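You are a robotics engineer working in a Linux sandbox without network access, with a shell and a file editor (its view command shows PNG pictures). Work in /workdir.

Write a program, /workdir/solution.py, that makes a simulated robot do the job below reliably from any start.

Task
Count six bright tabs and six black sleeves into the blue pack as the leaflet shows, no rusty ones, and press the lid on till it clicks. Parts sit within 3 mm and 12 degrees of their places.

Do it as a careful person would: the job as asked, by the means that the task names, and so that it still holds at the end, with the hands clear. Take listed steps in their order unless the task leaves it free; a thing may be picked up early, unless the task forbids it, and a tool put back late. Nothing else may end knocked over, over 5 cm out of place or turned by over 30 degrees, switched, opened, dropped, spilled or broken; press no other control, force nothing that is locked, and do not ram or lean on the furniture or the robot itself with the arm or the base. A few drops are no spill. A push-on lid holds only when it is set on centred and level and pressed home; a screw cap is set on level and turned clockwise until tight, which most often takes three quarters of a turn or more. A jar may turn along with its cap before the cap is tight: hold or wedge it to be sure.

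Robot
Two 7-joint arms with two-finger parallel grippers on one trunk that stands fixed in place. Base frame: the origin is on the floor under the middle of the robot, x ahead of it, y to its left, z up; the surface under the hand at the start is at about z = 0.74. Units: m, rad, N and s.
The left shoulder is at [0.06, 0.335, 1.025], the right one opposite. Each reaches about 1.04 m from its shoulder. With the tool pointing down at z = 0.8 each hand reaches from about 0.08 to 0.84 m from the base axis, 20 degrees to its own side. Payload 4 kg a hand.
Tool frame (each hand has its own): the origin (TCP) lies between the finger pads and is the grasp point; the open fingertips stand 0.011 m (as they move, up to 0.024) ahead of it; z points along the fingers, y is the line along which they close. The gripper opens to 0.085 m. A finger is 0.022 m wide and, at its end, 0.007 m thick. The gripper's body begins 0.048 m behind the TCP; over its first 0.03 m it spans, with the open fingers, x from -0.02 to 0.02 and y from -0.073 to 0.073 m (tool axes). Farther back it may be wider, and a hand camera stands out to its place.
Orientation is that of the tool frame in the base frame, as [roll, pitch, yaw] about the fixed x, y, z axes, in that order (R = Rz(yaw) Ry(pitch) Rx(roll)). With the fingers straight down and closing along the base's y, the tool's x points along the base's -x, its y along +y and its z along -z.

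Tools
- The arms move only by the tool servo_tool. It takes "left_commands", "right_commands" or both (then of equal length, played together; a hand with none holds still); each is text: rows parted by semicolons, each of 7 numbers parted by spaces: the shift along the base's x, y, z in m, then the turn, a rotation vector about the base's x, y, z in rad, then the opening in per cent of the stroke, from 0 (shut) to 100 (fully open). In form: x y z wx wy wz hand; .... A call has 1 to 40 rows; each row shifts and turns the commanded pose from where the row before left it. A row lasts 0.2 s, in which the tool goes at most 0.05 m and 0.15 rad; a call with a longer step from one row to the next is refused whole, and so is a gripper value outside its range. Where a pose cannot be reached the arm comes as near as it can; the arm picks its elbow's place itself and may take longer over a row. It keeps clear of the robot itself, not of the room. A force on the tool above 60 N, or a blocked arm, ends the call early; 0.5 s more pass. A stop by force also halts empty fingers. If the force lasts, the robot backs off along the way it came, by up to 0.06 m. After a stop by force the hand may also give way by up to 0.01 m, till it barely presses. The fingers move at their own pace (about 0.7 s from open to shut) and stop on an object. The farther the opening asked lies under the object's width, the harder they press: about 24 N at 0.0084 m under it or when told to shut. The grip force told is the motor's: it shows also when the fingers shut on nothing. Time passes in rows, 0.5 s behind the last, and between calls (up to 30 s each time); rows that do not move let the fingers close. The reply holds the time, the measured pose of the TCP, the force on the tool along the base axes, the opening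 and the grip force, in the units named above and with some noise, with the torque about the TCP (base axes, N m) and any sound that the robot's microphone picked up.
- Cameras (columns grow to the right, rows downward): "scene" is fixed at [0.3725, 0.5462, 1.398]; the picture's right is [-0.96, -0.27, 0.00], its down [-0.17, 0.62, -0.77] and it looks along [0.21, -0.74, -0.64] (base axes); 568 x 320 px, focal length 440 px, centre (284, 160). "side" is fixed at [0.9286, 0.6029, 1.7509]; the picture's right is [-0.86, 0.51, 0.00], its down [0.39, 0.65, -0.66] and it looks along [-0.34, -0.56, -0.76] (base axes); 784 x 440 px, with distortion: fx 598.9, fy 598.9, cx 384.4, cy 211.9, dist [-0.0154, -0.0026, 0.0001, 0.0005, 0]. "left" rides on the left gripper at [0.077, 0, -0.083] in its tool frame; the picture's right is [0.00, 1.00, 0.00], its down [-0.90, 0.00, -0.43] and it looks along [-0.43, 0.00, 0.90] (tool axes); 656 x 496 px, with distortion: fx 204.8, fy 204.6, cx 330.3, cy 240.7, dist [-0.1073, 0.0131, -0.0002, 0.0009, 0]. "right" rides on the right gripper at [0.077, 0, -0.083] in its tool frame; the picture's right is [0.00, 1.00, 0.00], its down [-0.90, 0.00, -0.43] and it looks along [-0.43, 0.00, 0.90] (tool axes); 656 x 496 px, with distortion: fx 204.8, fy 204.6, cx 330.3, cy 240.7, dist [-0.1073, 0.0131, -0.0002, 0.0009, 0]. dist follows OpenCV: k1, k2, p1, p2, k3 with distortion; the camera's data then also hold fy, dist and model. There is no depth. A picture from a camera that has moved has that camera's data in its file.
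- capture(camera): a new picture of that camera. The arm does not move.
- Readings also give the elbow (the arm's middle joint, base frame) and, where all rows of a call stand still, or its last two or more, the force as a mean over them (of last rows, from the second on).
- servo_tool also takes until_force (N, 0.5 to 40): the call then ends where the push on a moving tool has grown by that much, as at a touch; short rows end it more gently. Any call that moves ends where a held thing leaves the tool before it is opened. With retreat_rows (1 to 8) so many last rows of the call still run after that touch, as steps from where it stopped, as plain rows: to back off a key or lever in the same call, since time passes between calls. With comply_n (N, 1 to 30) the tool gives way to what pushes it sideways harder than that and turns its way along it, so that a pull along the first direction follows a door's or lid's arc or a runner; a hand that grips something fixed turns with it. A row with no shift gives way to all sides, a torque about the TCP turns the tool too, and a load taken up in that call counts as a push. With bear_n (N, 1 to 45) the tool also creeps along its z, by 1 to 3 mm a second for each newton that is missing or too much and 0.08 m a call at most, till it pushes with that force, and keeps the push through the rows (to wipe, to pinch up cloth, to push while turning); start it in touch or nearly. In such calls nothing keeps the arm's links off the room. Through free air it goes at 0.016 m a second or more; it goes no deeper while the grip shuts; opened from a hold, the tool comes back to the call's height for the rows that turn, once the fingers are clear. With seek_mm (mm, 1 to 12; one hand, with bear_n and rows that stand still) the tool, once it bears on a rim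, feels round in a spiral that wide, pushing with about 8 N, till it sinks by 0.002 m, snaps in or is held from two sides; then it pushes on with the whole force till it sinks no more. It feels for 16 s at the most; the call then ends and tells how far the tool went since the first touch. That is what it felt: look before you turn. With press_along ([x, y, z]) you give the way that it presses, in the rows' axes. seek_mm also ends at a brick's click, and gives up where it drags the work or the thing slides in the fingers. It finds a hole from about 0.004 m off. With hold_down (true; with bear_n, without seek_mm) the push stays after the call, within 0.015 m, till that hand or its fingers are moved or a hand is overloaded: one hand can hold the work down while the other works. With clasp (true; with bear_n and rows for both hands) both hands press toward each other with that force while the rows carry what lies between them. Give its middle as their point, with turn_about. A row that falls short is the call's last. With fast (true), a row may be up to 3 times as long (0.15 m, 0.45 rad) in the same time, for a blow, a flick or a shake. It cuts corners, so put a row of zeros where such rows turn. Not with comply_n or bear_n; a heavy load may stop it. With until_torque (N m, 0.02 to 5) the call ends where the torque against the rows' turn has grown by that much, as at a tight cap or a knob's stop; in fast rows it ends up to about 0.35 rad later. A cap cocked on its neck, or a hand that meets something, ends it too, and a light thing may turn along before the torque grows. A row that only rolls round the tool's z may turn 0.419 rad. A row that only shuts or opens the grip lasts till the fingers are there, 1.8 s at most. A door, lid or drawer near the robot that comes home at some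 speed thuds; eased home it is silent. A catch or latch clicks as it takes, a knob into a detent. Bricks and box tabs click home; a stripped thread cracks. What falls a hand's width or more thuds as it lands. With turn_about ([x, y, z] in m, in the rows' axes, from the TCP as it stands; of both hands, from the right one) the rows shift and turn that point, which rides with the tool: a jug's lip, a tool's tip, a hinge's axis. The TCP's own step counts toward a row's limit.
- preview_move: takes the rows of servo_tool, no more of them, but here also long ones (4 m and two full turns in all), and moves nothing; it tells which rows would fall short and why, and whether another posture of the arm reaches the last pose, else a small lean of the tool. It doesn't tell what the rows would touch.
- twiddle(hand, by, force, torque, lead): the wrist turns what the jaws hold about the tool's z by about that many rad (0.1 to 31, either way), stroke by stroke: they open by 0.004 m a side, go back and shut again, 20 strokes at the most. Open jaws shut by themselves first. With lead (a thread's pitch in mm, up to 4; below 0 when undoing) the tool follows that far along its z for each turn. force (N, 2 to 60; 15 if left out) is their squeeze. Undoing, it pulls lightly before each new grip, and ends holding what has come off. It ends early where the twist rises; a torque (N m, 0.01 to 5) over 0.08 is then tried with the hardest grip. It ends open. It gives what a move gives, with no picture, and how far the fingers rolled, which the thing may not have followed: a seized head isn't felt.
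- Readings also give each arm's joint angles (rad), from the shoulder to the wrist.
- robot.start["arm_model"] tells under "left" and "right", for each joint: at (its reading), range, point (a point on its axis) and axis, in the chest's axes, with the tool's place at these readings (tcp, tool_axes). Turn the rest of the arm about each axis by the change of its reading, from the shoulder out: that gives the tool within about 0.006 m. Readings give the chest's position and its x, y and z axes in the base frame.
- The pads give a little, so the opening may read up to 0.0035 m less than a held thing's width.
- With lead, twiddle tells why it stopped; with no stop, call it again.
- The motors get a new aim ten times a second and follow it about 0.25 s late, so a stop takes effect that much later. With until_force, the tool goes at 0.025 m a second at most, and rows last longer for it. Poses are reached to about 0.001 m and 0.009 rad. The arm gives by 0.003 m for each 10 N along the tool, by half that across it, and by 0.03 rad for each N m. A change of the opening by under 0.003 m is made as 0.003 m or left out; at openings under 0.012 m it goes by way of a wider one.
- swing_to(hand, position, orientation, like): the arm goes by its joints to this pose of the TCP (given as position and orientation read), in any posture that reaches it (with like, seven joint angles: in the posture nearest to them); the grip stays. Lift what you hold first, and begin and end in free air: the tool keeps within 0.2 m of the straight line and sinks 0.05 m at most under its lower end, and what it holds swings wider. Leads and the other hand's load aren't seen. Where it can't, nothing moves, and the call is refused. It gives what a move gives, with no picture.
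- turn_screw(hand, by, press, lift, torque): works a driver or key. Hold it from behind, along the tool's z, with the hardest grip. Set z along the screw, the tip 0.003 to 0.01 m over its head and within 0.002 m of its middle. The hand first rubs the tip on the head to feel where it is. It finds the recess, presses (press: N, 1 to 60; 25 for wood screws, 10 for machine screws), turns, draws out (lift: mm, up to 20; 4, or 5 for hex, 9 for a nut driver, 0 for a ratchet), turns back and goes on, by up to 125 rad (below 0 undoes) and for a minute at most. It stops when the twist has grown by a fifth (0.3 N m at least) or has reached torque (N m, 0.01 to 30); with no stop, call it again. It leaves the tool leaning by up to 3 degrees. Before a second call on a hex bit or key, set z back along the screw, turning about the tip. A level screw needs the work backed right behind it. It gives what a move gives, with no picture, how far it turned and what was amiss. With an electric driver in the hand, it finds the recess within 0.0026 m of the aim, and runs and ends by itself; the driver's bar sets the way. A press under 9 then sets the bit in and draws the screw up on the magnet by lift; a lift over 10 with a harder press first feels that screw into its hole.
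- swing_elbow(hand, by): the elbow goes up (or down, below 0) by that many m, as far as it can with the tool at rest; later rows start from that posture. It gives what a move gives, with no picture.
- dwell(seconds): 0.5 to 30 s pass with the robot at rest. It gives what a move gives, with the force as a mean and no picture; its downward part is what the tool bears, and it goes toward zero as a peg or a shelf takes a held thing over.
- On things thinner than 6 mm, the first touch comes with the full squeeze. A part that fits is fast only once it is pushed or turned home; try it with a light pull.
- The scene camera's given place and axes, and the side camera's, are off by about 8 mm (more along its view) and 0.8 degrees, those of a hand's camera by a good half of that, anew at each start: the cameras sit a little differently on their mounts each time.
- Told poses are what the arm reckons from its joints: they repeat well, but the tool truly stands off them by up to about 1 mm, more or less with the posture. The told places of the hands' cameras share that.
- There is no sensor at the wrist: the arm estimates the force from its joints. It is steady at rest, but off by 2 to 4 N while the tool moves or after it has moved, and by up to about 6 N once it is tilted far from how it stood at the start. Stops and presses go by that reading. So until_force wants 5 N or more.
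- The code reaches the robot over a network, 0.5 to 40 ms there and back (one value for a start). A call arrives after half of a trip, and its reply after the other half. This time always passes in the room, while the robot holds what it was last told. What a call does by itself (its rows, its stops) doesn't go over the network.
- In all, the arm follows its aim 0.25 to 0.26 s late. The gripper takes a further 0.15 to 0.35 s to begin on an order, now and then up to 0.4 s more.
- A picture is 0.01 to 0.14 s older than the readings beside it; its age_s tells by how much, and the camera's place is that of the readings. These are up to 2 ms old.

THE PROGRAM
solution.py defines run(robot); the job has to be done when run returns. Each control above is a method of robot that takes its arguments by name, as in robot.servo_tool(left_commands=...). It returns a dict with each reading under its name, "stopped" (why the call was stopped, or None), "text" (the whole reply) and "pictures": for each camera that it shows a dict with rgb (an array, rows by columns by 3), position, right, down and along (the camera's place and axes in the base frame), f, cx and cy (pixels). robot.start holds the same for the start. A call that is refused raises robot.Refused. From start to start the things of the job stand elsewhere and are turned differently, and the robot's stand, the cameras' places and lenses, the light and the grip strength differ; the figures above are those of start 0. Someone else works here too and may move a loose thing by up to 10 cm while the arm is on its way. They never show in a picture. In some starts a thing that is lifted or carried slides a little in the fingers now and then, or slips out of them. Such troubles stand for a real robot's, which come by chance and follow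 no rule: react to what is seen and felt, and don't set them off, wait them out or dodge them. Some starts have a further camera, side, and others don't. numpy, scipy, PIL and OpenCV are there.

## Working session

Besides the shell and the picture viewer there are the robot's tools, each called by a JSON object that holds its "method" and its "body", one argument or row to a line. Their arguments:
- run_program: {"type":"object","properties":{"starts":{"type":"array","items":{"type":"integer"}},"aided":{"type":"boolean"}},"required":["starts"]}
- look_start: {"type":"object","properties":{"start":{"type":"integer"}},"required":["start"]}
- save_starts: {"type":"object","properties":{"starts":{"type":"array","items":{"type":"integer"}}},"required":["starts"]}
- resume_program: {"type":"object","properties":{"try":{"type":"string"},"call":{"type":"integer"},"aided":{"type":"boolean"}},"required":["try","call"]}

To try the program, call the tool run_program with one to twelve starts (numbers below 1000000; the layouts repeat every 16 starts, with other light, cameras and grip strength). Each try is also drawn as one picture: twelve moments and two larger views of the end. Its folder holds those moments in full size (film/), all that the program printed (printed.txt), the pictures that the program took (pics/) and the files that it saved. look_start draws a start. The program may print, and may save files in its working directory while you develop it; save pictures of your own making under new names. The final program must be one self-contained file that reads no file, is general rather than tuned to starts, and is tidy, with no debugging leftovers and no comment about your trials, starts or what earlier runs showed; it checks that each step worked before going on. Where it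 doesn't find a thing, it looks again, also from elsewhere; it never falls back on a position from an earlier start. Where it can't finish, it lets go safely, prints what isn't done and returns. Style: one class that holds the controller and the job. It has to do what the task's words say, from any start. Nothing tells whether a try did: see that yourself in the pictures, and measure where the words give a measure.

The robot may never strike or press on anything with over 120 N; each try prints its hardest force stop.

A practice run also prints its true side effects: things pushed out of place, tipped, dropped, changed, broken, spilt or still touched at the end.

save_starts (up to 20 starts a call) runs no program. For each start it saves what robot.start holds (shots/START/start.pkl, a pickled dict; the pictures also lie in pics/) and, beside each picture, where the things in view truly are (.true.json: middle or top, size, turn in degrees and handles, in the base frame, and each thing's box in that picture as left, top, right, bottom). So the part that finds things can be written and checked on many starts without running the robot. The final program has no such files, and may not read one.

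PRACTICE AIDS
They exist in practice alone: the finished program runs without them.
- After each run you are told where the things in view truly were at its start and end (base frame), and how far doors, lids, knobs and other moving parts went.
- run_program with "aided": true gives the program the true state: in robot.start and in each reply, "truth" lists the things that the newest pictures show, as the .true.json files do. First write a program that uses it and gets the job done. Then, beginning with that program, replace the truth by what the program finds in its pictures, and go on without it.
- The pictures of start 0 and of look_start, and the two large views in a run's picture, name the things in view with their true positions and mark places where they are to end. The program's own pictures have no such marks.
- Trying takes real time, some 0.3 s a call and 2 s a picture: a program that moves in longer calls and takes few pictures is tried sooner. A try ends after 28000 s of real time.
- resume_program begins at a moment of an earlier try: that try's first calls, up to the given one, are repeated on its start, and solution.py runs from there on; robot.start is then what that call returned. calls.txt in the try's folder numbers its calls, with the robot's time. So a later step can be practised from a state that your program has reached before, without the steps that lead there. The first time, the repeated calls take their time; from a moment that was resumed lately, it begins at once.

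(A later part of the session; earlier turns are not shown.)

```bash
cd /workdir && wc -l src/*.py && cat src/1_vision.py
```

```text
  654 src/1_vision.py
  155 src/2_reach.py
  645 src/3_job.py
 1454 total
"""Counts six bright tabs and six black sleeves into the blue pack and presses its lid on."""
from copy import deepcopy
from itertools import product
from types import SimpleNamespace

import cv2
import numpy as np
from scipy.optimize import least_squares
from scipy.spatial.transform import Rotation

# The board's frame: u runs along it to the robot's right, v away from the robot, z is the base's.
TABLE_Z, BOARD_Z, FENCE_Z, RACK_Z, DECK_Z = 0.740, 0.7487, 0.755, 0.7596, 0.7616
RACK_SEAT_Z, PACK_SEAT_Z, LID_SEAT_Z = 0.751, 0.7518, 0.753
BOARD_HALF, RACK_HALF, DECK_HALF = (0.27, 0.11), (0.0701, 0.0400), (0.07405, 0.02484)
RACKS = [(-0.185, -0.010), (0.185, -0.010)]
RACK_PLACES = [(u + du, v + dv) for u, v in RACKS
               for du, dv in [(d, -0.025) for d in (-0.054, -0.018, 0.018, 0.054)]
               + [(d, 0.025) for d in (-0.036, 0.0, 0.036)]]
PACK_V, SLOT_V, POCKET_V = -0.030, 0.0140, -0.0131
COLUMNS = [(i - 2.5) * 0.02355 for i in range(6)]
TOPS = [((0, 0), BOARD_HALF, BOARD_Z), (RACKS[0], RACK_HALF, RACK_Z), (RACKS[1], RACK_HALF, RACK_Z),
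        ((0, PACK_V), (0.0872, 0.015), FENCE_Z), ((0, PACK_V), (0.05, 0.038), FENCE_Z),
        ((0, PACK_V), (0.0775, 0.0285), LID_SEAT_Z), ((0, PACK_V), DECK_HALF, DECK_Z)]
WALL_U, LEAFLET_V = 0.455, 0.155
TAB_HALF = np.array([0.005, 0.0005, 0.013])
SLEEVE_HALF = np.array([0.005, 0.004, 0.0105])
LID_HALF = np.array([0.0775, 0.0285, 0.016])

# The arms and hands.
SIDE = {"left": 1, "right": -1}
UPPER_ARM, FOREARM, HAND_LENGTH = 0.4208, 0.3144, 0.3095
SHOULDER, MID_TWIST = np.array([0.06, 0.335, 1.0247]), 2.88
ELBOW_UP = [0.2, 0.15, 0.0, 1.86, 0.0, 1.13, 1.4]
OPEN, PAD_HALF, STILL = 0.085, 0.011, np.zeros(6)
UP, DOWN = np.array([0.0, 0.0, 1.0]), np.diag([-1.0, 1.0, -1.0, 1.0])
CORNERS = np.array(list(product((-1.0, 1.0), repeat=3)))
LID_OUTLINE = CORNERS * (0.0769, 0.0277, 0.0159)
TAB_FACE = np.array(list(product(range(-1, 2), [0], range(-3, 4)))) * 0.004


def frame(position=(0, 0, 0), turn=(0, 0, 0)):
    """A 4 x 4 pose from a position and a rotation vector."""
    pose = np.eye(4)
    pose[:3, :3] = cv2.Rodrigues(np.asarray(turn, float))[0]
    pose[:3, 3] = position
    return pose


def flat(x, y, z=0.0, yaw=0.0):
    return frame((x, y, z), (0, 0, yaw))


def raised(pose, height):
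    return frame(UP * height) @ pose


def placed(pose, position):
    return frame(position - pose[:3, 3]) @ pose


def facing(pose, direction):
    """The pose, turned end for end if its z points against a direction."""
    return pose if pose[:3, 2] @ direction >= 0 else pose @ frame(turn=(0, np.pi, 0))


def distance(pose, other):
    return np.linalg.norm(pose[:3, 3] - other[:3, 3])


def inverse(pose):
    return np.linalg.inv(pose)


def apply(pose, points):
    return np.asarray(points, float) @ pose[:3, :3].T + pose[:3, 3]


def turn_of(pose):
    return Rotation.from_matrix(pose[:3, :3]).as_rotvec()


def yaw_of(pose):
    return np.arctan2(pose[1, 0], pose[0, 0])


def wrap(angle, period=2 * np.pi):
    return (angle + period / 2) % period - period / 2


def unit(vectors):
    return vectors / np.maximum(np.linalg.norm(vectors, axis=-1, keepdims=True), 1e-12)


def within(points, centre, half, margin=0.0):
    """Which points lie over an axis-aligned rectangle."""
    return np.all(np.abs(np.asarray(points)[..., :2] - centre) < np.add(half, margin), axis=-1)


def grid(u_range, v_range, step, z=0.0):
    u, v = np.meshgrid(np.arange(*u_range, step), np.arange(*v_range, step))
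    return np.stack([u, v, np.full_like(u, z)], axis=-1)


def floor_height(points):
    """The height of the table, board, rack or pack under points given in the board's frame."""
    return np.max([np.where(within(points, centre, half), z, TABLE_Z) for centre, half, z in TOPS], axis=0)


def project(view, points):
    """The pixels at which a view shows points; far outside the picture for those out of sight."""
    local = (points - view.pose[:3, 3]) @ view.pose[:3, :3]
    depth = np.maximum(local[..., 2], 1e-4)
    x, y = local[..., 0] / depth, local[..., 1] / depth
    k1, k2, p1, p2, k3 = view.dist
    r2 = x * x + y * y
    radial = 1 + r2 * (k1 + r2 * (k2 + r2 * k3))
    bent = np.stack([x * radial + 2 * p1 * x * y + p2 * (r2 + 2 * x * x),
                     y * radial + p1 * (r2 + 2 * y * y) + 2 * p2 * x * y], axis=-1)
    return np.where((r2 < view.field)[..., None], bent * view.focal + view.centre, -1e3)


def sample(image, pixels, interpolation=cv2.INTER_LINEAR):
    """An image's values at an array of pixels; 0 outside it."""
    rows = pixels.reshape(len(pixels), -1, 2).astype(np.float32)
    return cv2.remap(image, rows, None, interpolation).reshape(pixels.shape[:-1] + image.shape[2:])


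def in_sight(view, pixels):
    return sample(view.free, pixels) > 0.99


def edge(start, end, count, dark_side):
    """Points on a straight edge, each with a neighbour along it and one on its darker side."""
    start, end = np.array(start, float), np.array(end, float)
    points = start + (np.arange(count)[:, None] + 0.5) / count * (end - start)
    return np.stack([points, points + 1e-4 * unit(end - start), points + 1e-4 * np.array(dark_side)], axis=1)


def rectangle(centre, z, half, counts, bright=1):
    """Edge points round a level rectangle that is brighter (1) or darker (-1) than its surroundings."""
    (u, v), (a, b), inset = centre, half, 0.002
    sides = []
    for s in (-1, 1):
        sides.append(edge((u - a + inset, v + s * b, z), (u + a - inset, v + s * b, z), counts[0], (0, s * bright, 0)))
        sides.append(edge((u + s * a, v - b + inset, z), (u + s * a, v + b - inset, z), counts[1], (s * bright, 0, 0)))
    return np.concatenate(sides)


RACK_EDGES = np.concatenate([rectangle(rack, RACK_Z, RACK_HALF, (30, 18)) for rack in RACKS])
PACK_EDGES = np.concatenate(
    [rectangle((0, 0), DECK_Z, DECK_HALF, (36, 14))]
    + [rectangle((u, POCKET_V), DECK_Z - 0.0006, (0.0058, 0.00504), (2, 2), -1) for u in COLUMNS]
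    + [rectangle((u, SLOT_V), DECK_Z - 0.0003, (0.006, 0.0013), (3, 0), -1) for u in COLUMNS])
BOARD_EDGES = np.concatenate([RACK_EDGES, PACK_EDGES + (0, PACK_V, 0)])


def tip_depth(gap):
    """How far the fingertips stand ahead of the TCP at an opening."""
    return np.sqrt(0.05715 ** 2 - (gap / 2 - 0.0049) ** 2) - 0.0323


def finger_edges(gap):
    """The outline of the open finger pads as the hand's camera sees it, in the tool's frame."""
    x, y, z, thick = 0.0095, gap / 2 - 0.0006, tip_depth(gap) - 0.0009, 0.0081
    return np.concatenate([part for s in (-1, 1) for part in (
        edge((x, s * (y + 0.001), z), (x, s * (y + thick - 0.001), z), 6, (0, 0, -1)),
        edge((x, s * (y + thick), z - 0.001), (x, s * (y + thick), z - 0.007), 3, (0, -s, 0)),
        edge((x - 0.002, s * y, z), (0.002 - x, s * y, z), 8, (0, s, 0)),
        edge((-x, s * y, z - 0.002), (-x, s * y, z - 0.025), 8, (0, s, 0)))])


def silhouette(view, vertices, count):
    """Weights that turn a convex body's vertices into edge points on its outline in a view."""
    pixels = project(view, vertices)
    if pixels.min() < -500:
        return np.zeros((0, 3, len(vertices)))
    hull = cv2.convexHull(pixels.astype(np.float32), returnPoints=False)[:, 0]
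    first, second = np.eye(len(vertices))[hull], np.eye(len(vertices))[np.roll(hull, -1)]
    lengths = np.linalg.norm((second - first) @ pixels, axis=1)
    along = np.interp((np.arange(count) + 0.5) / count * lengths.sum(),
                      np.r_[0, np.cumsum(lengths)], np.arange(len(hull) + 1))
    side = along.astype(int)
    step = second[side] - first[side]
    points = first[side] + (along - side)[:, None] * step
    return np.stack([points, points + 0.01 * step, 0.99 * points + 0.01 / len(vertices)], axis=1)


def edge_pixels(view, edges):
    """Where a view shows edge points: their pixels, tangents, and normals toward the darker side."""
    point, ahead, dark = np.moveaxis(project(view, edges), -2, 0)
    tangent = unit(ahead - point)
    normal = tangent[..., ::-1] * (-1, 1)
    return point, tangent, normal * np.sign(np.sum(normal * (dark - point), axis=-1, keepdims=True))


def find_edges(view, image, edges, reach):
    """The step to dark nearest each edge point within reach pixels: its pixel, normal and contrast."""
    point, tangent, normal = edge_pixels(view, edges)
    offsets = np.arange(-reach - 1.5, reach + 1.51, 0.25)
    line = point[:, None] + offsets[:, None] * normal[:, None]
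    profile = np.mean([sample(image, line + s * tangent[:, None], cv2.INTER_CUBIC) for s in (-1, 0, 1)], axis=0)
    drop, offsets = profile[:, :-6] - profile[:, 6:], offsets[4:-4]
    before, here, after = drop[:, :-2], drop[:, 1:-1], drop[:, 2:]
    peaks = np.where((here >= before) & (here >= after), np.maximum(here, 0), 0)
    best = np.arange(len(point)), np.argmax(peaks * np.exp(-0.8 * (offsets / reach) ** 2), axis=1)
    curve = np.minimum(before[best] - 2 * here[best] + after[best], -1e-6)
    offset = offsets[best[1]] + 0.125 * np.clip((before[best] - after[best]) / curve, -1, 1)
    found = point + offset[:, None] * normal
    return found, normal, np.where(in_sight(view, point) & in_sight(view, found), peaks[best], np.nan)


def fit(views, model, guess, spread, reaches=(4, 2, 1.5), outline=0, channel="grey", sharp=25.0):
    """Fits a model to the edges in some views; gives its parameters and the share of edges that agree.

    The model maps parameters to edge points or, with outline (a number of points), to the vertices of a
    dark convex body. The parameters are expected within about spread of the guess.
    """
    guess, spread = np.array(guess, float), np.array(spread, float)
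    values, agreement = guess.copy(), 0.0
    for reach in reaches:
        matches = []
        for view in views:
            shape = model(values)
            weights = silhouette(view, shape, outline) if outline else None
            edges = weights @ shape if outline else shape
            if len(edges):
                found, normal, contrast = find_edges(view, getattr(view, channel), edges, reach)
                matches.append((view, weights, found, normal, contrast))
        strength = np.concatenate([np.minimum(match[4] / sharp, 1) for match in matches] + [[]])
        seen = ~np.isnan(strength)
        if seen.sum() < 2 * len(values):
            return values, 0.0

        def misses(trial):
            body = model(trial)
            return np.concatenate([
                np.sum((project(view, weights[:, 0] @ body if outline else body[:, 0]) - found) * normal, axis=1)
                for view, weights, found, normal, _ in matches])[seen]

        miss = misses(values)
        slope = np.stack([(misses(values + 1e-3 * step) - miss) / 1e-3 for step in np.diag(spread)], axis=1)
        change = np.zeros(len(values))
        for _ in range(6):
            weight = strength[seen] ** 2 / (1 + ((miss + slope @ change) / (0.4 * reach)) ** 2) ** 2 / 0.25
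            change = -np.linalg.solve(slope.T * weight @ slope + np.eye(len(values)),
                                      slope.T @ (weight * miss) + (values - guess) / spread)
        values = values + change * spread
        agreement = np.mean(strength[seen] * (np.abs(miss + slope @ change) < 0.6 * reach))
    return values, agreement


def make_view(picture):
    """A picture with its lens, its told pose and the channels that the searches use."""
    rgb = picture["rgb"].astype(np.float32)
    pose = frame(picture["position"])
    pose[:3, :3] = Rotation.from_matrix(np.stack([picture[k] for k in ("right", "down", "along")], axis=1)).as_matrix()
    red, green, blue = np.moveaxis(cv2.GaussianBlur(rgb, (0, 0), 0.8) + 8, -1, 0)
    return SimpleNamespace(
        pose=pose, told=pose, focal=np.array([picture["f"], picture.get("fy", picture["f"])]),
        centre=np.array([picture["cx"], picture["cy"]]), dist=picture.get("dist", np.zeros(5)),
        field=0.45 * (rgb.shape[1] / picture["f"]) ** 2, free=np.pad(np.ones_like(red[6:-6, 6:-6]), 6),
        colour=cv2.GaussianBlur(picture["rgb"], (0, 0), 0.6), light=rgb.max(axis=-1),
        grey=rgb @ np.float32([0.3, 0.59, 0.11]), blueness=(blue - red) / (blue + red), redness=np.log(red / green))


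def hide_fingers(view, mount, gap):
    """Marks the part of a hand camera's picture that its own gripper covers."""
    own = SimpleNamespace(**{**vars(view), "pose": mount})
    tip = tip_depth(gap)
    for s in (-1, 1):
        for middle, half in (((0, s * (gap / 2 + 0.004), tip - 0.02), (0.011, 0.0055, 0.0205)),
                             ((0, s * (gap / 2 + 0.011), tip - 0.023), (0.010, 0.0065, 0.017))):
            hull = cv2.convexHull(project(own, CORNERS * half + middle).round().astype(np.int32))
            cv2.fillConvexPoly(view.free, hull, 0)
    view.free[int(project(own, np.array([0.02, 0, tip - 0.035]))[1]):] = 0


def spot_board(view):
    """The board's rough pose from the pattern of wood, racks and pack, and how well that matches."""
    step = 0.003
    plan = grid((-0.3, 0.301), (-0.135, 0.136), step)
    pattern = np.where(floor_height(plan) == BOARD_Z, -0.3, 0.0)
    pattern[within(plan, (0, PACK_V), DECK_HALF)] = 0.5
    area = grid((-0.75, 0.75), (-0.42, 0.42), step, (BOARD_Z + RACK_Z) / 2)
    best = -1.0, None
    for yaw in np.radians(np.arange(-126, -53, 1.5)):
        points = apply(flat(0.62, 0, 0, yaw), area)
        colour = sample(view.blueness * view.free * (view.grey > 35), project(view, points))
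        match = cv2.matchTemplate(colour, pattern.astype(np.float32), cv2.TM_CCOEFF_NORMED)
        _, score, _, (column, row) = cv2.minMaxLoc(match)
        if score > best[0]:
            best = score, flat(*points[row + len(plan) // 2, column + plan.shape[1] // 2, :2], 0, yaw)
    return best


def calibrate(views, mount, gap, board):
    """Finds how a hand camera truly sits, from its views of the board and of its own open fingers.

    Gives the correction of the told camera pose and the board's pose, or None if the views don't agree.
    """
    fingers = apply(inverse(mount), finger_edges(gap))
    own = [SimpleNamespace(**{**vars(view), "pose": np.eye(4)}) for view in views]
    shifts = np.array(list(product(np.arange(-0.018, 0.0181, 0.0015), repeat=3)))
    point, _, normal = edge_pixels(own[0], fingers + shifts[:, None, None])
    steady = cv2.GaussianBlur(np.mean([view.grey for view in views], axis=0), (0, 0), 1.5)
    shift = shifts[np.argmax(np.sum(sample(steady, point - 2 * normal) - sample(steady, point + 2 * normal), axis=1))]
    shift, agreement = fit(own, lambda p: fingers + p, shift, [0.005] * 3)
    tips = fingers[:, 0].mean(axis=0)

    sightings = []
    for view in views:
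        view.pose = view.told @ frame(-shift)
        values, share = fit([view], lambda p: apply(board @ tilted(p), BOARD_EDGES), np.zeros(6),
                            [0.01, 0.01, 0.002, 0.01, 0.01, 0.03], (14, 10, 6, 3, 2, 1.5))
< truncated lines 320-389 >
...EEVE_HALF[2]]) for z in floors + holes]
    outward = place[:2] - np.clip(place[:2], np.subtract(0.03, BOARD_HALF), np.subtract(BOARD_HALF, 0.03))
    lying = [board @ flat(*place[:2], z + SLEEVE_HALF[1], np.arctan2(outward[1], outward[0])) @ LYING for z in floors]
    if max(found.share for found in fits) < 0.85:
        fits += [fit_lying(views, guess) for guess in lying]
    if max(found.share for found in fits) < 0.7:
        fits += [fit_lying(views, guess, play=0.004) for guess in lying]
    return max(fits, key=lambda found: found.share)


def find_sleeves(views, board):
    """The sleeves that the views show, the clearest first."""
    plan = grid((-0.5, WALL_U - 0.01), (-0.36, 0.3), 0.0015)
    plan[..., 2] = floor_height(plan)
    points = apply(board, plan)[:, :, None] + np.outer((0.004, 0.015), UP)
    seen, dark = np.zeros(points.shape[:3]), np.zeros(points.shape[:3])
    for view in views:
        around = cv2.morphologyEx(cv2.blur(view.light, (3, 3)), cv2.MORPH_CLOSE, np.ones((41, 41), np.uint8))
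        pixels = project(view, points)
        visible = in_sight(view, pixels)
        seen += visible
        dark += visible * sample(np.float32(view.light < 0.3 * around), pixels)
    darkness = np.max(dark / np.maximum(seen, 2), axis=-1)
    mask = (darkness > 0.5) & ((plan[..., 1] < LEAFLET_V + 0.01) | (np.abs(plan[..., 0]) > 0.24))
    depth = cv2.distanceTransform(mask.astype(np.uint8), cv2.DIST_L2, 3)
    depth = cv2.GaussianBlur(depth * np.float32(darkness) ** 3, (0, 0), 1.5)
    sleeves = []
    for _ in range(20):
        peak = np.unravel_index(np.argmax(depth), depth.shape)
        if depth[peak] < 0.35:
            break
        sleeve = fit_sleeve(views, board, plan[peak])
        depth[within(plan, plan[peak][:2], (0.007, 0.007))] = 0
        if sleeve.share > 0.6 and all(distance(sleeve.pose, other.pose) > 0.011 for other in sleeves):
            sleeves.append(sleeve)
            depth[np.all(np.abs(apply(inverse(sleeve.pose), points[:, :, 0])) < SLEEVE_HALF + 0.004, axis=-1)] = 0
    return sorted(sleeves, key=lambda found: -found.share)


def without_outlines(view, board):
    """The view less the outlines of the board, the racks and the pack, which could pass for the lid's."""
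    rims = [((0, 0), BOARD_Z, BOARD_HALF), ((0, 0), TABLE_Z, BOARD_HALF), ((0, 0), TABLE_Z, (WALL_U + 0.005, 0.42))]
    for centre, half, top in [((0, PACK_V), np.add(DECK_HALF, margin), 0.755) for margin in (0, 0.004, 0.012)] + [
            (rack, RACK_HALF, RACK_Z) for rack in RACKS]:
        rims += [(centre, BOARD_Z, half), (centre, top, half)]
    free = view.free.copy()
    for centre, z, half in rims:
        for pixel in project(view, apply(board, rectangle(centre, z, half, (300, 300))[:, 0])):
            cv2.circle(free, (round(pixel[0]), round(pixel[1])), 4, 0, -1)
    return SimpleNamespace(**{**vars(view), "free": free})


def match_lid(views, pose):
    """Shifts a pose till both the lid's sides and its ends are best seen; gives a score and the new pose."""
    shifts = grid((-0.036, 0.037), (-0.036, 0.037), 0.0015).reshape(-1, 3)
    total, count = np.zeros((len(shifts), 2)), np.full((len(shifts), 2), 3.0 * len(views))
    for view in views:
        edges = silhouette(view, apply(pose, LID_OUTLINE), 70) @ apply(pose, LID_OUTLINE)
        if len(edges):
            normal, pixels = edge_pixels(view, edges)[2], project(view, edges[:, 0] + shifts[:, None])
            contrast = sample(view.redness, pixels - 2 * normal) - sample(view.redness, pixels + 2 * normal)
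            on_side = np.abs(unit(edges[:, 1] - edges[:, 0]) @ pose[:3, 0]) > 0.7
            visible, groups = in_sight(view, pixels), np.float32([on_side, ~on_side]).T
            total += (np.clip(contrast / 0.025, -1, 1) * visible) @ groups
            count += visible @ groups
    scores = np.min(total / count, axis=1)
    return scores.max(), frame(shifts[np.argmax(scores)]) @ pose


def fit_lid(views, pose, board):
    """Fits the outline of the resting lid, inside which the picture is greener, starting from a pose."""
    local = inverse(board) @ pose
    under_rim = floor_height(apply(local, rectangle((0, 0), 0, LID_HALF[:2], (12, 4))[:, 0]))
    level = under_rim.max() == floor_height(local[:3, 3]) <= BOARD_Z
    start = flat(*pose[:2, 3], (under_rim.max() if level else under_rim.mean()) + LID_HALF[2], yaw_of(pose))
    spread = [0.003, 0.003, *((0.0003, 0.001, 0.001) if level else (0.003, 0.08, 0.03)), 0.04]
    p, share = fit(views, lambda p: apply(start @ frame(p[:3], p[3:]), LID_OUTLINE), np.zeros(6), spread,
                   (4, 3, 2, 2), outline=140, channel="redness", sharp=0.016)
    return SimpleNamespace(pose=start @ frame(p[:3], p[3:]), half=LID_HALF, share=share, level=level)


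def guess_lid(views, board):
    """Up to three rough poses for the clear lid, from the green tint that it gives to what lies under it."""
    step = 0.004
    plan = grid((-0.54, WALL_U), (-0.38, 0.28), step)
    plan[..., 2] = floor_height(plan)
    points = apply(board, plan)
    wood = (plan[..., 2] == BOARD_Z) & ~within(plan, (0, PACK_V), DECK_HALF, 0.013)
    table = (plan[..., 2] == TABLE_Z) & ((plan[..., 1] < LEAFLET_V + 0.01) | (np.abs(plan[..., 0]) > 0.3))
    total, count = np.zeros(plan.shape[:2], np.float32), np.zeros(plan.shape[:2], np.float32)
    for view in views:
        pixels = project(view, points)
        redness, visible = sample(cv2.blur(view.redness, (3, 3)), pixels), in_sight(view, pixels)
        weight = unit(view.pose[:3, 3] - points)[..., 2] ** 4
        for ground, full_tint in ((wood, 0.08), (table, 0.035)):
            ground = cv2.erode(ground.astype(np.uint8), np.ones((3, 3), np.uint8)).astype(bool) & visible
            if ground.sum() > 200:
                total += ground * weight * np.clip((np.median(redness[ground]) - redness) / full_tint, -0.5, 1.5)
                count += ground * weight
    tint = total / (count + 0.05)
    patch = grid((-0.1, 0.101), (-0.1, 0.101), step)
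    yaws, scores, guesses = np.arange(24) * np.pi / 24, [], []
    for yaw in yaws:
        local = apply(flat(0, 0, 0, -yaw), patch)
        inside = within(local, (0, 0), LID_HALF[:2], 0.002)
        rim = within(local, (0, 0), LID_HALF[:2], 0.02) & ~inside
        scores.append(cv2.filter2D(tint, -1, np.float32(inside / inside.sum() - 0.8 * rim / rim.sum())))
    score = np.max(scores, axis=0)
    while len(guesses) < 3 and score.max() > 0.25:
        peak = np.unravel_index(np.argmax(score), score.shape)
        guesses.append(board @ flat(*(plan[peak] + UP * LID_HALF[2]), yaws[np.argmax(scores, axis=0)[peak]]))
        score[within(plan, plan[peak][:2], (0.07, 0.07))] = 0
    return guesses


def find_lid(views, guess, board):
    """The lid, if close views show its outline near a guess."""
    views = [without_outlines(view, board) for view in views]
    score, pose = max([match_lid(views, guess @ flat(0, 0, 0, yaw)) for yaw in np.arange(-15, 16) * 0.04],
                      key=lambda match: match[0])
    return fit_lid(views, pose, board) if score > 0.42 else None


def contrasts(views, pose, heights):
    """How a strip at some heights over a pose differs from its left and right, in the best slanting view.

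    Gives its grey, blueness and redness, each less that of both sides, or None if no view shows it well.
    """
    strip = grid((-0.003, 0.0031), heights, 0.001).reshape(-1, 3)[:, (0, 2, 1)]
    points = apply(pose, strip + np.outer((0, -0.011, 0.011), (1, 0, 0))[:, None])
    rays = [(apply(inverse(pose), view.pose[:3, 3]), view) for view in views
            if in_sight(view, project(view, points)).all()]
    rays = [(np.linalg.norm(ray) + abs(ray[0]), view) for ray, view in rays if 0.45 < -ray[1] / ray[2] < 1.3]
    if not rays:
        return None
    view = min(rays, key=lambda pair: pair[0])[1]
    values = np.array([sample(channel, project(view, points))
                       for channel in (np.log(view.grey + 8), view.blueness, view.redness)])
    return values[:, :1] - values[:, 1:]


def find_tabs(views, board):
    """The tabs that stand in the racks, each marked as rusty or not."""
    tabs = []
    for place in RACK_PLACES:
        pose = board @ flat(*place, RACK_SEAT_Z + TAB_HALF[2])
        seen = contrasts(views, pose, (0.008, 0.0131))
        if seen is not None and np.abs(seen[0]).mean(axis=1).min() > 0.1:
            tabs.append(SimpleNamespace(pose=pose, half=TAB_HALF, rusty=seen[2].mean() > 0.04))
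    return tabs


def shows_tab(views, seat):
    """Whether a tab stands in a slot of the pack; None if no view tells."""
    seen = contrasts(views, seat, (-0.001, 0.0031))
    return None if seen is None else bool(np.abs(seen).mean(axis=2).min(axis=1) @ (1, 2, 0) > 0.3)


def shows_sleeve(views, seat):
    """Whether a sleeve stands in a pocket of the pack; None if no view tells."""
    seen = contrasts(views, seat, (0.0055, 0.0106))
    return None if seen is None else bool(seen[0].mean(axis=1).max() < -0.55)


def change(view, old, points):
    """How much the colour at some points differs between two views; mere shadow counts little."""
    now, then = (np.log(sample(v.colour, project(v, points)) + np.float32(25)) for v in (view, old))
    light = np.mean(now - then, axis=-1)
    hue = np.linalg.norm(now - then - light[..., None], axis=-1)
    light -= np.log(np.median((view.grey[::8, ::8] + 25) / (old.grey[::8, ::8] + 25)))
    return np.hypot(2 * hue, np.where(light > 0, 1.7, 0.8) * light)


def without_things(view, things):
    """The view less the parts that some things cover."""
    free = view.free.copy()
    for thing in things:
        pixels = project(view, apply(thing.pose, CORNERS * (thing.half + 0.0015)))
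        if pixels.max() > 0:
            cv2.fillConvexPoly(free, cv2.convexHull(pixels[pixels[:, 0] > -500].round().astype(np.int32)), 0)
    return SimpleNamespace(**{**vars(view), "free": free})


def find_fallen_tab(views, earlier, board, known):
    """The rough pose of a tab that explains what is new since earlier views, beside the known things; or None."""
    pairs = [(without_things(view, known), old) for view in views for old in earlier
             if np.abs(view.told - old.told).max() < 0.025]

    def novelty(points, normals):
        total, count = 0.0, 0.0
        for view, old in pairs:
            ray = view.pose[:3, 3] - points
            weight = in_sight(view, project(view, points)) * (0.15 / np.linalg.norm(ray, axis=-1)) ** 2
            facing = 0.2 + np.abs(np.sum(unit(ray) * normals, axis=-1))
            total += weight * facing * (np.minimum(change(view, old, points) / 0.18, 1.8) - 1)
            count += weight
        return total, count

    def rate(trials):
        turns = Rotation.from_euler("ZXY", trials[:, 3:]).as_matrix()
        points = trials[:, None, :3] + TAB_FACE @ turns.transpose(0, 2, 1)
        sunk = np.maximum(floor_height(points) - points[..., 2] - 0.0005, 0).mean(axis=1)
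        total, count = novelty(apply(board, points), (turns[:, None, :, 1]) @ board[:3, :3].T)
        return total.mean(axis=1) / (count.max(axis=1) + 0.5) - 200 * sunk

    plan = grid((-0.33, 0.33), (-0.2, 0.14), 0.002)
    plan[..., 2] = floor_height(plan) + 0.003
    total, count = novelty(apply(board, plan), UP)
    score = cv2.GaussianBlur(np.maximum(total / (count + 0.5) + 0.2, 0) * (count > 0.3), (0, 0), 2.5)
    random, fits = np.random.default_rng(0), []
    for _ in range(3):
        place = plan[np.unravel_index(np.argmax(score), score.shape)]
        score[within(plan, place[:2], (0.02, 0.02))] = 0
        for lie, spin in ((np.pi / 2, 0.0), (0.0, 1.0)):
            spread = np.array([0.004, 0.004, 0.004, 0.5, 0.2, 0.2 + spin / 2])
            trials = np.r_[place, 0, lie, 0] + random.normal(size=(1200, 6)) * spread * (1, 1, 1, 6, 1, 3)
            for scale in 0.8 ** np.arange(4, 15):
                best = trials[np.argsort(-rate(trials))[:20]]
                trials = np.r_[best, np.repeat(best, 15, axis=0) + random.normal(size=(300, 6)) * spread * scale]
            fits.append((rate(best)[0], best[0]))
    score, p = max(fits, key=lambda found: found[0])
    pose = board @ frame(p[:3], Rotation.from_euler("ZXY", p[3:]).as_rotvec())
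    return SimpleNamespace(pose=pose, half=TAB_HALF, share=score) if score > 0.05 else None


def match_flat_tab(image, step, reach):
    """How well a tab's outline and window fit a plan view, at each shift within reach pixels of its middle."""
    def at(x, y):
        row, column = np.round(np.array([y, x]) / step).astype(int) + len(image) // 2
        return image[row - reach:row + reach + 1, column - reach:column + reach + 1]

    scores = []
    for s in (-1, 1):
        sides = [at(x, s * 0.0058) - at(x, s * 0.0042) for x in np.linspace(-0.011, 0.011, 7)]
        ends = [at(s * 0.0138, y) - at(s * 0.0122, y) for y in np.linspace(-0.0035, 0.0035, 7)]
        slit = [(at(x, s * 0.0021) - at(x, 0)) * (at(x, s * 0.0021) - at(x, s * 0.0041))
                for x in np.linspace(0.0025, 0.0095, 5)]
        scores += [np.tanh(np.linalg.norm(steps, axis=-1) / 0.2).mean(axis=0) for steps in (sides, ends)]
        scores.append(np.tanh(np.sqrt(np.maximum(np.sum(slit, axis=-1), 0)) / 0.15).mean(axis=0))
    return np.prod(scores, axis=0) ** (1 / len(scores))


def find_flat_tab(view, board, near):
    """The tab that lies flat near a point, with its z toward the window's end; None if there is none."""
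    step, reach, best = 0.0004, 20, (-1.0, None)
    floor = floor_height(apply(inverse(board), near))
    patch = grid((-0.024, 0.0241), (-0.024, 0.0241), step)
    for yaw in np.radians(np.arange(0, 360, 3)):
        pose = flat(*near[:2], floor + TAB_HALF[1], yaw)
        image = np.log(sample(view.colour, project(view, apply(pose, patch))) + np.float32(25))
        score = match_flat_tab(image, step, reach)
        row, column = np.unravel_index(np.argmax(score), score.shape)
        if score.max() > best[0]:
            best = score.max(), pose @ flat((column - reach) * step, (row - reach) * step) @ LYING
    score, pose = best
    level = floor_height(apply(inverse(board) @ pose, TAB_FACE * 0.9)).max() == floor
    return SimpleNamespace(pose=pose, half=TAB_HALF, share=score) if score > 0.7 and level else None


def sight(view, pose, edges):
    """The pose of the board or the pack as one view shows it; None if it isn't near the given one."""
    p, share = fit([view], lambda p: apply(pose @ tilted(p), edges), np.zeros(6),
                   [0.003, 0.003, 0.0004, 0.001, 0.001, 0.02], (5, 3, 2, 1.5), sharp=15)
    return pose @ flat(*p[:3], p[5]) if share > 0.4 else None


def registered(views, board):
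    """The views, each shifted so that it shows the board at the same pose."""
    sightings = [(view, sight(view, board, BOARD_EDGES)) for view in views]
    return [view if seen is None else SimpleNamespace(**{**vars(view), "pose": board @ inverse(seen) @ view.pose})
            for view, seen in sightings]
```

```bash
cd /workdir && cat src/2_reach.py; cat dev/main.py; cat dev/rv.py; cat dev/ed.py; cat dev/build.sh
```

```text
def aimed(tips, yaw, lean=0.0, roll=0.0, gap=0.01):
    """The tool's pose with its fingertips at a point; at yaw 0 the camera is on the side of -x.

    The fingers lean toward the camera's side by lean, and about the tool's x by roll.
    """
    attitude = frame(turn=(0, lean, 0)) @ frame(turn=(roll, 0, 0))
    return flat(*tips, yaw) @ attitude @ DOWN @ frame((0, 0, -tip_depth(gap)))


def wrist_from_shoulder(hand, pose):
    return apply(pose, (0, 0, -HAND_LENGTH)) - SHOULDER * (1, SIDE[hand], 1)


def split(hand, pose):
    """A tool pose as position, tilt from straight down, and yaw counted the way that the wrist can turn."""
    tilt = unit(np.cross(-UP, pose[:3, 2])) * np.arccos(np.clip(-pose[2, 2], -1, 1))
    wrist = wrist_from_shoulder(hand, pose)
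    middle = np.arctan2(wrist[1], wrist[0]) + SIDE[hand] * MID_TWIST
    return np.r_[pose[:3, 3], tilt, middle + wrap(yaw_of(frame(turn=-tilt) @ pose @ DOWN) - middle)]


def route(hand, corners, step):
    """Poses from the first of some corners through the others, no more than a row apart."""
    poses = [corners[0]]
    for start, end in zip(corners, corners[1:]):
        first, last = split(hand, start), split(hand, end)
        way = last - first
        count = np.ceil(max(np.linalg.norm(way[:3]) / step, (np.linalg.norm(way[3:6]) + abs(way[6])) / 0.14))
        for p in np.linspace(first, last, int(count) + 1)[1:]:
            poses.append(frame(p[:3], p[3:6]) @ flat(0, 0, 0, p[6]) @ DOWN)
    return poses


def rows_along(poses):
    """The shifts and turns that lead from each pose to the next, and a last row to come to rest."""
    return [np.r_[(b - a)[:3, 3], turn_of(b @ inverse(a))] for a, b in zip(poses, poses[1:])] + [STILL]


def strain(hand, pose):
    """How awkward a tool pose is for an arm with its elbow up; infinite where it is out of reach."""
    wrist = wrist_from_shoulder(hand, pose)
    reach = np.linalg.norm(wrist)
    if not 0.3 < reach < 0.72 or wrist[0] < 0.12:
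        return np.inf
    elbow_axis = unit(np.cross(UP, wrist))
    dip = np.arccos((FOREARM ** 2 + reach ** 2 - UPPER_ARM ** 2) / (2 * FOREARM * reach))
    forearm = apply(frame(turn=elbow_axis * dip), wrist / reach)
    wrist_axis, bend = unit(np.cross(forearm, pose[:3, 2])), np.arccos(forearm @ pose[:3, 2])
    if wrist_axis @ elbow_axis < -0.1:
        wrist_axis, bend = -wrist_axis, -bend
    twist = wrap(SIDE[hand] * np.arctan2(-wrist_axis @ pose[:3, 0], wrist_axis @ pose[:3, 1]) - MID_TWIST)
    if not -1.3 < bend < 1.85 or abs(twist) > 2.7:
        return np.inf
    wrist_strain = ((bend - 1.1) / 0.75) ** 4 if bend > 0.35 else 4 - 2 * wrist_axis @ elbow_axis
    return (reach / 0.72) ** 12 + (twist / 2.5) ** 4 + wrist_strain + 1 - wrist_axis @ elbow_axis


def within_reach(hand, pose):
    """The pose with the fingers leaning away from the shoulder as far as it takes to reach it."""
    outward = unit(np.cross(-UP, wrist_from_shoulder(hand, pose)))
    poses = [frame(pose[:3, 3], outward * lean) @ frame(turn=turn_of(pose)) for lean in np.arange(0, 0.8, 0.03)]
    return next((p for p in poses if np.linalg.norm(wrist_from_shoulder(hand, p)) < 0.712), poses[-1])


def hand_boxes(gap):
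    """The middles and half sizes of boxes round the fingers, the gripper and its camera, in the tool's frame."""
    tip = tip_depth(gap)
    boxes = [((0, 0, -0.068), (0.02, 0.073, 0.02)), ((0, 0, -0.21), (0.048, 0.048, 0.13)),
             ((0.07, 0, -0.1), (0.033, 0.025, 0.026))]
    for s in (-1, 1):
        boxes += [((0, s * (gap / 2 + 0.004), tip - 0.019), (0.011, 0.004, 0.019)),
                  ((0, s * (gap / 2 + 0.011), tip - 0.025), (0.011, 0.004, 0.015)),
                  ((0, s * (gap / 2 + 0.018), tip - 0.055), (0.018, 0.018, 0.017))]
    return np.moveaxis(np.array(boxes), 1, 0)


def own_box(thing):
    return np.zeros((1, 3)), thing.half[None]


def top_of(thing):
    return thing.pose[2, 3] + np.abs(thing.pose[2, :3]) @ thing.half


def clearance(pose, boxes, things):
    """The narrowest gap between some boxes that ride with a pose and any of the things."""
    if not things:
        return np.inf
    middles, halves = boxes
    local, sizes = inverse(pose) @ np.array([t.pose for t in things]), np.array([t.half for t in things])
    axes, apart = local[:, :3, :3], local[:, :3, 3] - middles[:, None]
    along_own = np.abs(apart) - halves[:, None] - np.einsum("mij,mj->mi", np.abs(axes), sizes)
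    along_theirs = np.abs(np.einsum("nmi,mij->nmj", apart, axes)) - np.einsum("ni,mij->nmj", halves, np.abs(axes))
    return np.maximum(along_own.max(axis=-1), (along_theirs - sizes).max(axis=-1)).min()


def fixtures(board):
    """Boxes for the table, the wall, the leaning leaflet, and the board with its racks and the pack."""
    blocks = TOPS + [((0, 0), (1, 1), TABLE_Z), ((WALL_U + 0.1, 0), (0.12, 1), 2)]
    leaflet = board @ frame((0, LEAFLET_V, TABLE_Z), (-0.58, 0, 0)) @ frame((0, 0.02, 0.16))
    return [SimpleNamespace(pose=leaflet, half=(0.25, 0.02, 0.17))] + [
        SimpleNamespace(pose=board @ flat(*middle), half=(*half, top)) for middle, half, top in blocks]


def grasps(heights, leans, yaws=(0, np.pi), shifts=(0,), rolls=(0,), gap=0.01):
    """Tool poses about an upright thing's middle, with the lowest corner of the pads at the given heights."""
    return [flat(0, 0, 0, yaw) @ aimed((shift, 0, height + PAD_HALF * abs(np.sin(lean))), 0, lean, roll, gap)
            for height, lean, yaw, shift, roll in product(heights, leans, yaws, shifts, rolls)]


def low_grasps(yaws, leans, shifts, rolls=(0,), depth=0.003):
    """Tool poses in a lying thing's frame, with the lowest corner of the pads at a depth under its middle."""
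    return [inverse(LYING) @ flat(0, 0, 0, yaw) @ aimed((shift, 0, 0.017 * abs(roll) - depth), 0, lean, roll)
            @ frame((np.sign(lean) * PAD_HALF, 0, 0))
            for yaw, lean, shift, roll in product(yaws, leans, shifts, rolls)
            if lean == 0 or shift * np.sign(lean) > -0.008]


def bite(hold):
    """The share of a tab that lies between the pads in a hold."""
    points = apply(inverse(hold), TAB_FACE)
    return np.mean((np.abs(points[:, 0]) < PAD_HALF) & (points[:, 2] < tip_depth(0.01) - 0.001))


def turned(poses, count):
    """Each pose at so many headings."""
    return [placed(flat(0, 0, 0, 2 * np.pi * i / count) @ pose, pose[:3, 3]) for pose in poses for i in range(count)]


def overhangs(board, tab):
    """Poses round the top on which a tab lies, in which its window's end stands out over the edge."""
    place = apply(inverse(board), tab.pose[:3, 3])
    return [board @ flat(*point, np.arctan2(*(outside - point)[1::-1])) @ flat(-0.005, 0, TAB_HALF[1]) @ LYING
            for centre, half, z in TOPS if within(place, centre, half) and z == floor_height(place)
            for point, _, outside in rectangle(centre, z, half, [round(side / 0.002) for side in half])]


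# Ways to take hold of things: the tool's poses in the thing's frame, and the opening with which it comes.
ALL_ROUND = np.arange(24) * np.pi / 12
TAB_GRASPS = grasps([0.001, 0.006], np.arange(-5, 6) * 0.1), 0.008
OVERHANG_GRASPS = low_grasps([0], [1.0], (0.0104, 0.012), depth=0.005), 0.018
SLIDING_HOLDS = [frame((across, 0, along)) @ hold for across in (0, -0.005, 0.005) for along in (0, -0.008, 0.008)
                 for hold in low_grasps(ALL_ROUND[::6], [0], [0], depth=-0.001)]
SLEEVE_GRASPS = (grasps([0.0025, 0.0045], [0], shifts=(0, -0.005, 0.005))
                 + grasps([0.002], [-0.2, -0.1, 0.1, 0.2])), 0.015
STANDING_GRASPS = (grasps([-0.005, 0.0, 0.004], [0], ALL_ROUND, (0, -0.006, 0.006))
                   + grasps([-0.007, -0.001], np.arange(-5, 0) * 0.15, ALL_ROUND)), 0.018
RAISING_GRASPS = low_grasps([0], (0.95, 1.05), [0.0055]), 0.018
LYING_GRASPS = low_grasps((0, np.pi), np.arange(-5, 3) * 0.15, np.arange(-2, 3) * 0.005, (0, -0.1, 0.1)), 0.018
WIDE_GRASPS = low_grasps(ALL_ROUND, np.arange(-3, 1) * 0.2, np.arange(-2, 3) * 0.005), 0.032
LID_GRASPS = grasps([-0.004], np.arange(-2, 3) * 0.1, gap=2 * LID_HALF[1]), 0.072
ANY_LID_GRASPS = grasps([-0.002, 0.004], np.arange(-4, 5) * 0.12, shifts=(0, -0.025, 0.025),
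                        rolls=np.arange(-3, 4) * 0.08, gap=2 * LID_HALF[1]), 0.072


def _fmt(c, t):
    if not t: return 'None'
    P = inverse(c.board) @ t.pose; up = P[2, 2] > .9
    if not up: P = P @ inverse(LYING)
    return f"({P[0,3]*1000:.1f},{P[1,3]*1000:.1f},{P[2,3]*1000:.1f},y{np.degrees(yaw_of(P)):.0f}{'' if up else ' L%.2f' % P[2,2]} s{getattr(t,'share',0):.2f})"
def _truth(c, key, near=None):
    T = [t for t in (c.robot.truth or []) if key in t['name'] and (near is None or np.linalg.norm(t['centre'] - near) < .02 and 'board' not in t['name'] and 'blue' not in t['name'])]
    return ' '.join('(%.1f,%.1f,%.0f,y%.0f,t%d)' % (*(apply(inverse(c.board), t['centre']) * 1000), t['yaw'] - np.degrees(yaw_of(c.board)), t['tilt']) for t in T)
def _trace(name):
    f = getattr(Packer, name)
    def g(c, *a, **k):
        LOG('>', name, *[f'{x.hand} cost{x.cost:.1f} lean{np.degrees(np.arccos(-.99999*(x.thing.pose@x.hold)[2,2])):.0f}/{np.degrees(np.arccos(-.99999*(x.goal@x.hold)[2,2])):.0f} {_fmt(c, x.thing)}' if hasattr(x, 'hold')
                         else f'{x.hand} n{len(x.poses)} to {_fmt(c, SimpleNamespace(pose=x.goal))}' if hasattr(x, 'poses') else _fmt(c, x) if hasattr(x, 'half') else x for x in a if not isinstance(x, (list, np.ndarray, float)) and not hasattr(x, 'grey')])
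        try: out = f(c, *a, **k)
        except RuntimeError as e:
            if name in ('step', 'take_stock', 'let_go'): LOG('!!', name, e)
            raise
        finally:
            if name in ('step', 'take_stock'):
                _pk.dump({k: v for k, v in vars(c).items() if k not in ('robot', 'state', 'first_stock')}, open(f'state_{c.robot.n}.pkl', 'wb'))
        if name == 'take_stock':
            LOG('= stock', ''.join('R' if t.rusty else 'b' for t in c.tabs), ''.join(str(int(x)) for x in c.slots + c.pockets), *[_fmt(c, s) for s in c.sleeves], 'lid', _fmt(c, c.lid), 'fallen', _fmt(c, c.fallen_tab))
        if name == 'refit': LOG('= refit', _fmt(c, out), _truth(c, 'sleeve', out.pose[:3, 3]))
        if name == 'pick_lid': LOG('= lid', _fmt(c, c.lid), _truth(c, 'lid'))
        if name == 'pack_part': LOG('= packed', _truth(c, '', a[0].goal[:3, 3]))
        return out
    setattr(Packer, name, g)
for _n in 'step take_stock tour look_down_on look_for_lid refit pick pick_lid set_down insert pack_part make_room slide let_go rescue_tab press_lid park'.split(): _trace(_n)
_lower = Packer.lower
def _low(c, *a, **k):
    out = _lower(c, *a, **k); LOG('= left %.1f' % (out * 1000)); return out
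Packer.lower = _low
_fft = find_flat_tab
def find_flat_tab(view, board, near):
    out = _fft(view, board, near); LOG('= flat', _fmt(_C[0], out), _truth(_C[0], 'tab', near)); return out
_C = []
_init = Packer.__init__
def _ini(c, r): _init(c, r); _C[:] = [c]
Packer.__init__ = _ini
def run(robot):
    c = Packer(Rec(robot)); t0 = _time.process_time()
    c.work()
    print('cpu', round(_time.process_time() - t0))
# offline access to recorded runs: views(d) -> list of views with .n .hand .tool .truth .rgb
import sys,glob,pickle,time
for _f in sorted(glob.glob('src/[1-9]*.py')): exec(open(_f).read())
exec(open('dev/rec.py').read())
np.set_printoptions(precision=2,suppress=True,linewidth=220)
def state(d,last=False):
    fs=sorted(glob.glob(d+'/state_*.pkl'),key=lambda f:int(f.split('_')[-1][:-4]))
    return SimpleNamespace(**pickle.load(open(fs[-1 if last else 0],'rb'))) if fs else None
def views(d,keep=None):
    st=state(d); out={}; s=None
    for n,(name,kw,o) in enumerate(records(d)):
        if 'time_s' in o: s=o
        if name=='capture' and kw['camera'] in SIDE and (keep is None or n in keep):
            o=decode(o); h=kw['camera']; v=make_view(o['pictures'][h])
            v.tool=frame(s[h+'_position'],Rotation.from_euler('xyz',s[h+'_orientation']).as_rotvec())
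            v.mount=inverse(v.tool)@v.told; v.gap=s[h+'_finger_gap']; v.hand=h; v.truth=o.get('truth'); v.n=n; v.rgb=o['pictures'][h]['rgb']
            if st and h in st.correction:
                v.pose=v.told@st.correction[h]; hide_fingers(v,v.mount@st.correction[h],v.gap)
            out[n]=v
    return out
def calls_in(d,tag,first=True):
    "capture call numbers that follow '> tag' lines"
    out=[];on=None
    for l in open(d+'/log.txt'):
        if l.startswith('> '+tag): on=l.strip()
        elif on and ' capture ' in l:
            out.append((int(l.split()[0][1:]),on)); on=None
    return out
def montage(ims,cols,out='dev/a.png'):
    ims=list(ims)
    while len(ims)%cols: ims.append(ims[0]*0)
    cv2.imwrite(out,np.vstack([np.hstack(ims[i:i+cols]) for i in range(0,len(ims),cols)])[:,:,::-1])
def crop(v,p,r=30,sc=4,txt='',pts=None):
    c=project(v,np.array(p,float)); im=cv2.getRectSubPix(v.rgb,(2*r+1,2*r+1),tuple(map(float,c)))
    im=cv2.resize(im,None,fx=sc,fy=sc,interpolation=cv2.INTER_CUBIC)
    if pts is not None:
        for q in (project(v,pts)-c+r+.5)*sc: cv2.circle(im,(int(q[0]),int(q[1])),1,(255,0,0),-1)
    cv2.putText(im,str(txt),(3,12),0,0.4,(255,255,0),1); return im
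def surveys(d):
    "lists of capture numbers, one per take_stock, with the state saved after it"
    out=[];cur=[];on=False;last=0
    for l in open(d+'/log.txt'):
        if l.startswith('  #'): last=int(l.split()[0][1:])
        if l.startswith('= stock'): out.append((cur,SimpleNamespace(**pickle.load(open(f'{d}/state_{last}.pkl','rb'))))); cur=[]; on=False
        elif l.startswith('> tour'): on=True
        elif on and ' capture ' in l: cur.append(last)
    return out
def truths(V,key):
    T=[]
    for v in V:
        for t in v.truth or []:
            if key in t['name'] and all(np.linalg.norm(np.subtract(t['centre'],o['centre']))>.004 for o in T): T.append(t)
    return T
class Ed:
    def __init__(s,p): s.p='/workdir/'+p; s.s=open(s.p).read()
    def sub(s,a,b):
        assert s.s.count(a)==1,(s.s.count(a),a); s.s=s.s.replace(a,b); s.save()
    def between(s,a,b,new):
        i=s.s.index(a); j=s.s.index(b,i+1) if b else len(s.s); s.s=s.s[:i]+new+s.s[j:]; s.save()
    def save(s): open(s.p,'w').write(s.s)
V,R,J=Ed('src/1_vision.py'),Ed('src/2_reach.py'),Ed('src/3_job.py')
#!/bin/sh
# usage: build.sh [dev files...]   (no args: final)
cd /workdir
if [ $# -eq 0 ]; then cat src/[1-9]*.py > solution.py; else cat src/[1-9]*.py dev/wrap.py "$@" > solution.py; fi
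python3 -c "import runpy; runpy.run_path(\"solution.py\"); print(\"build ok\")"
```

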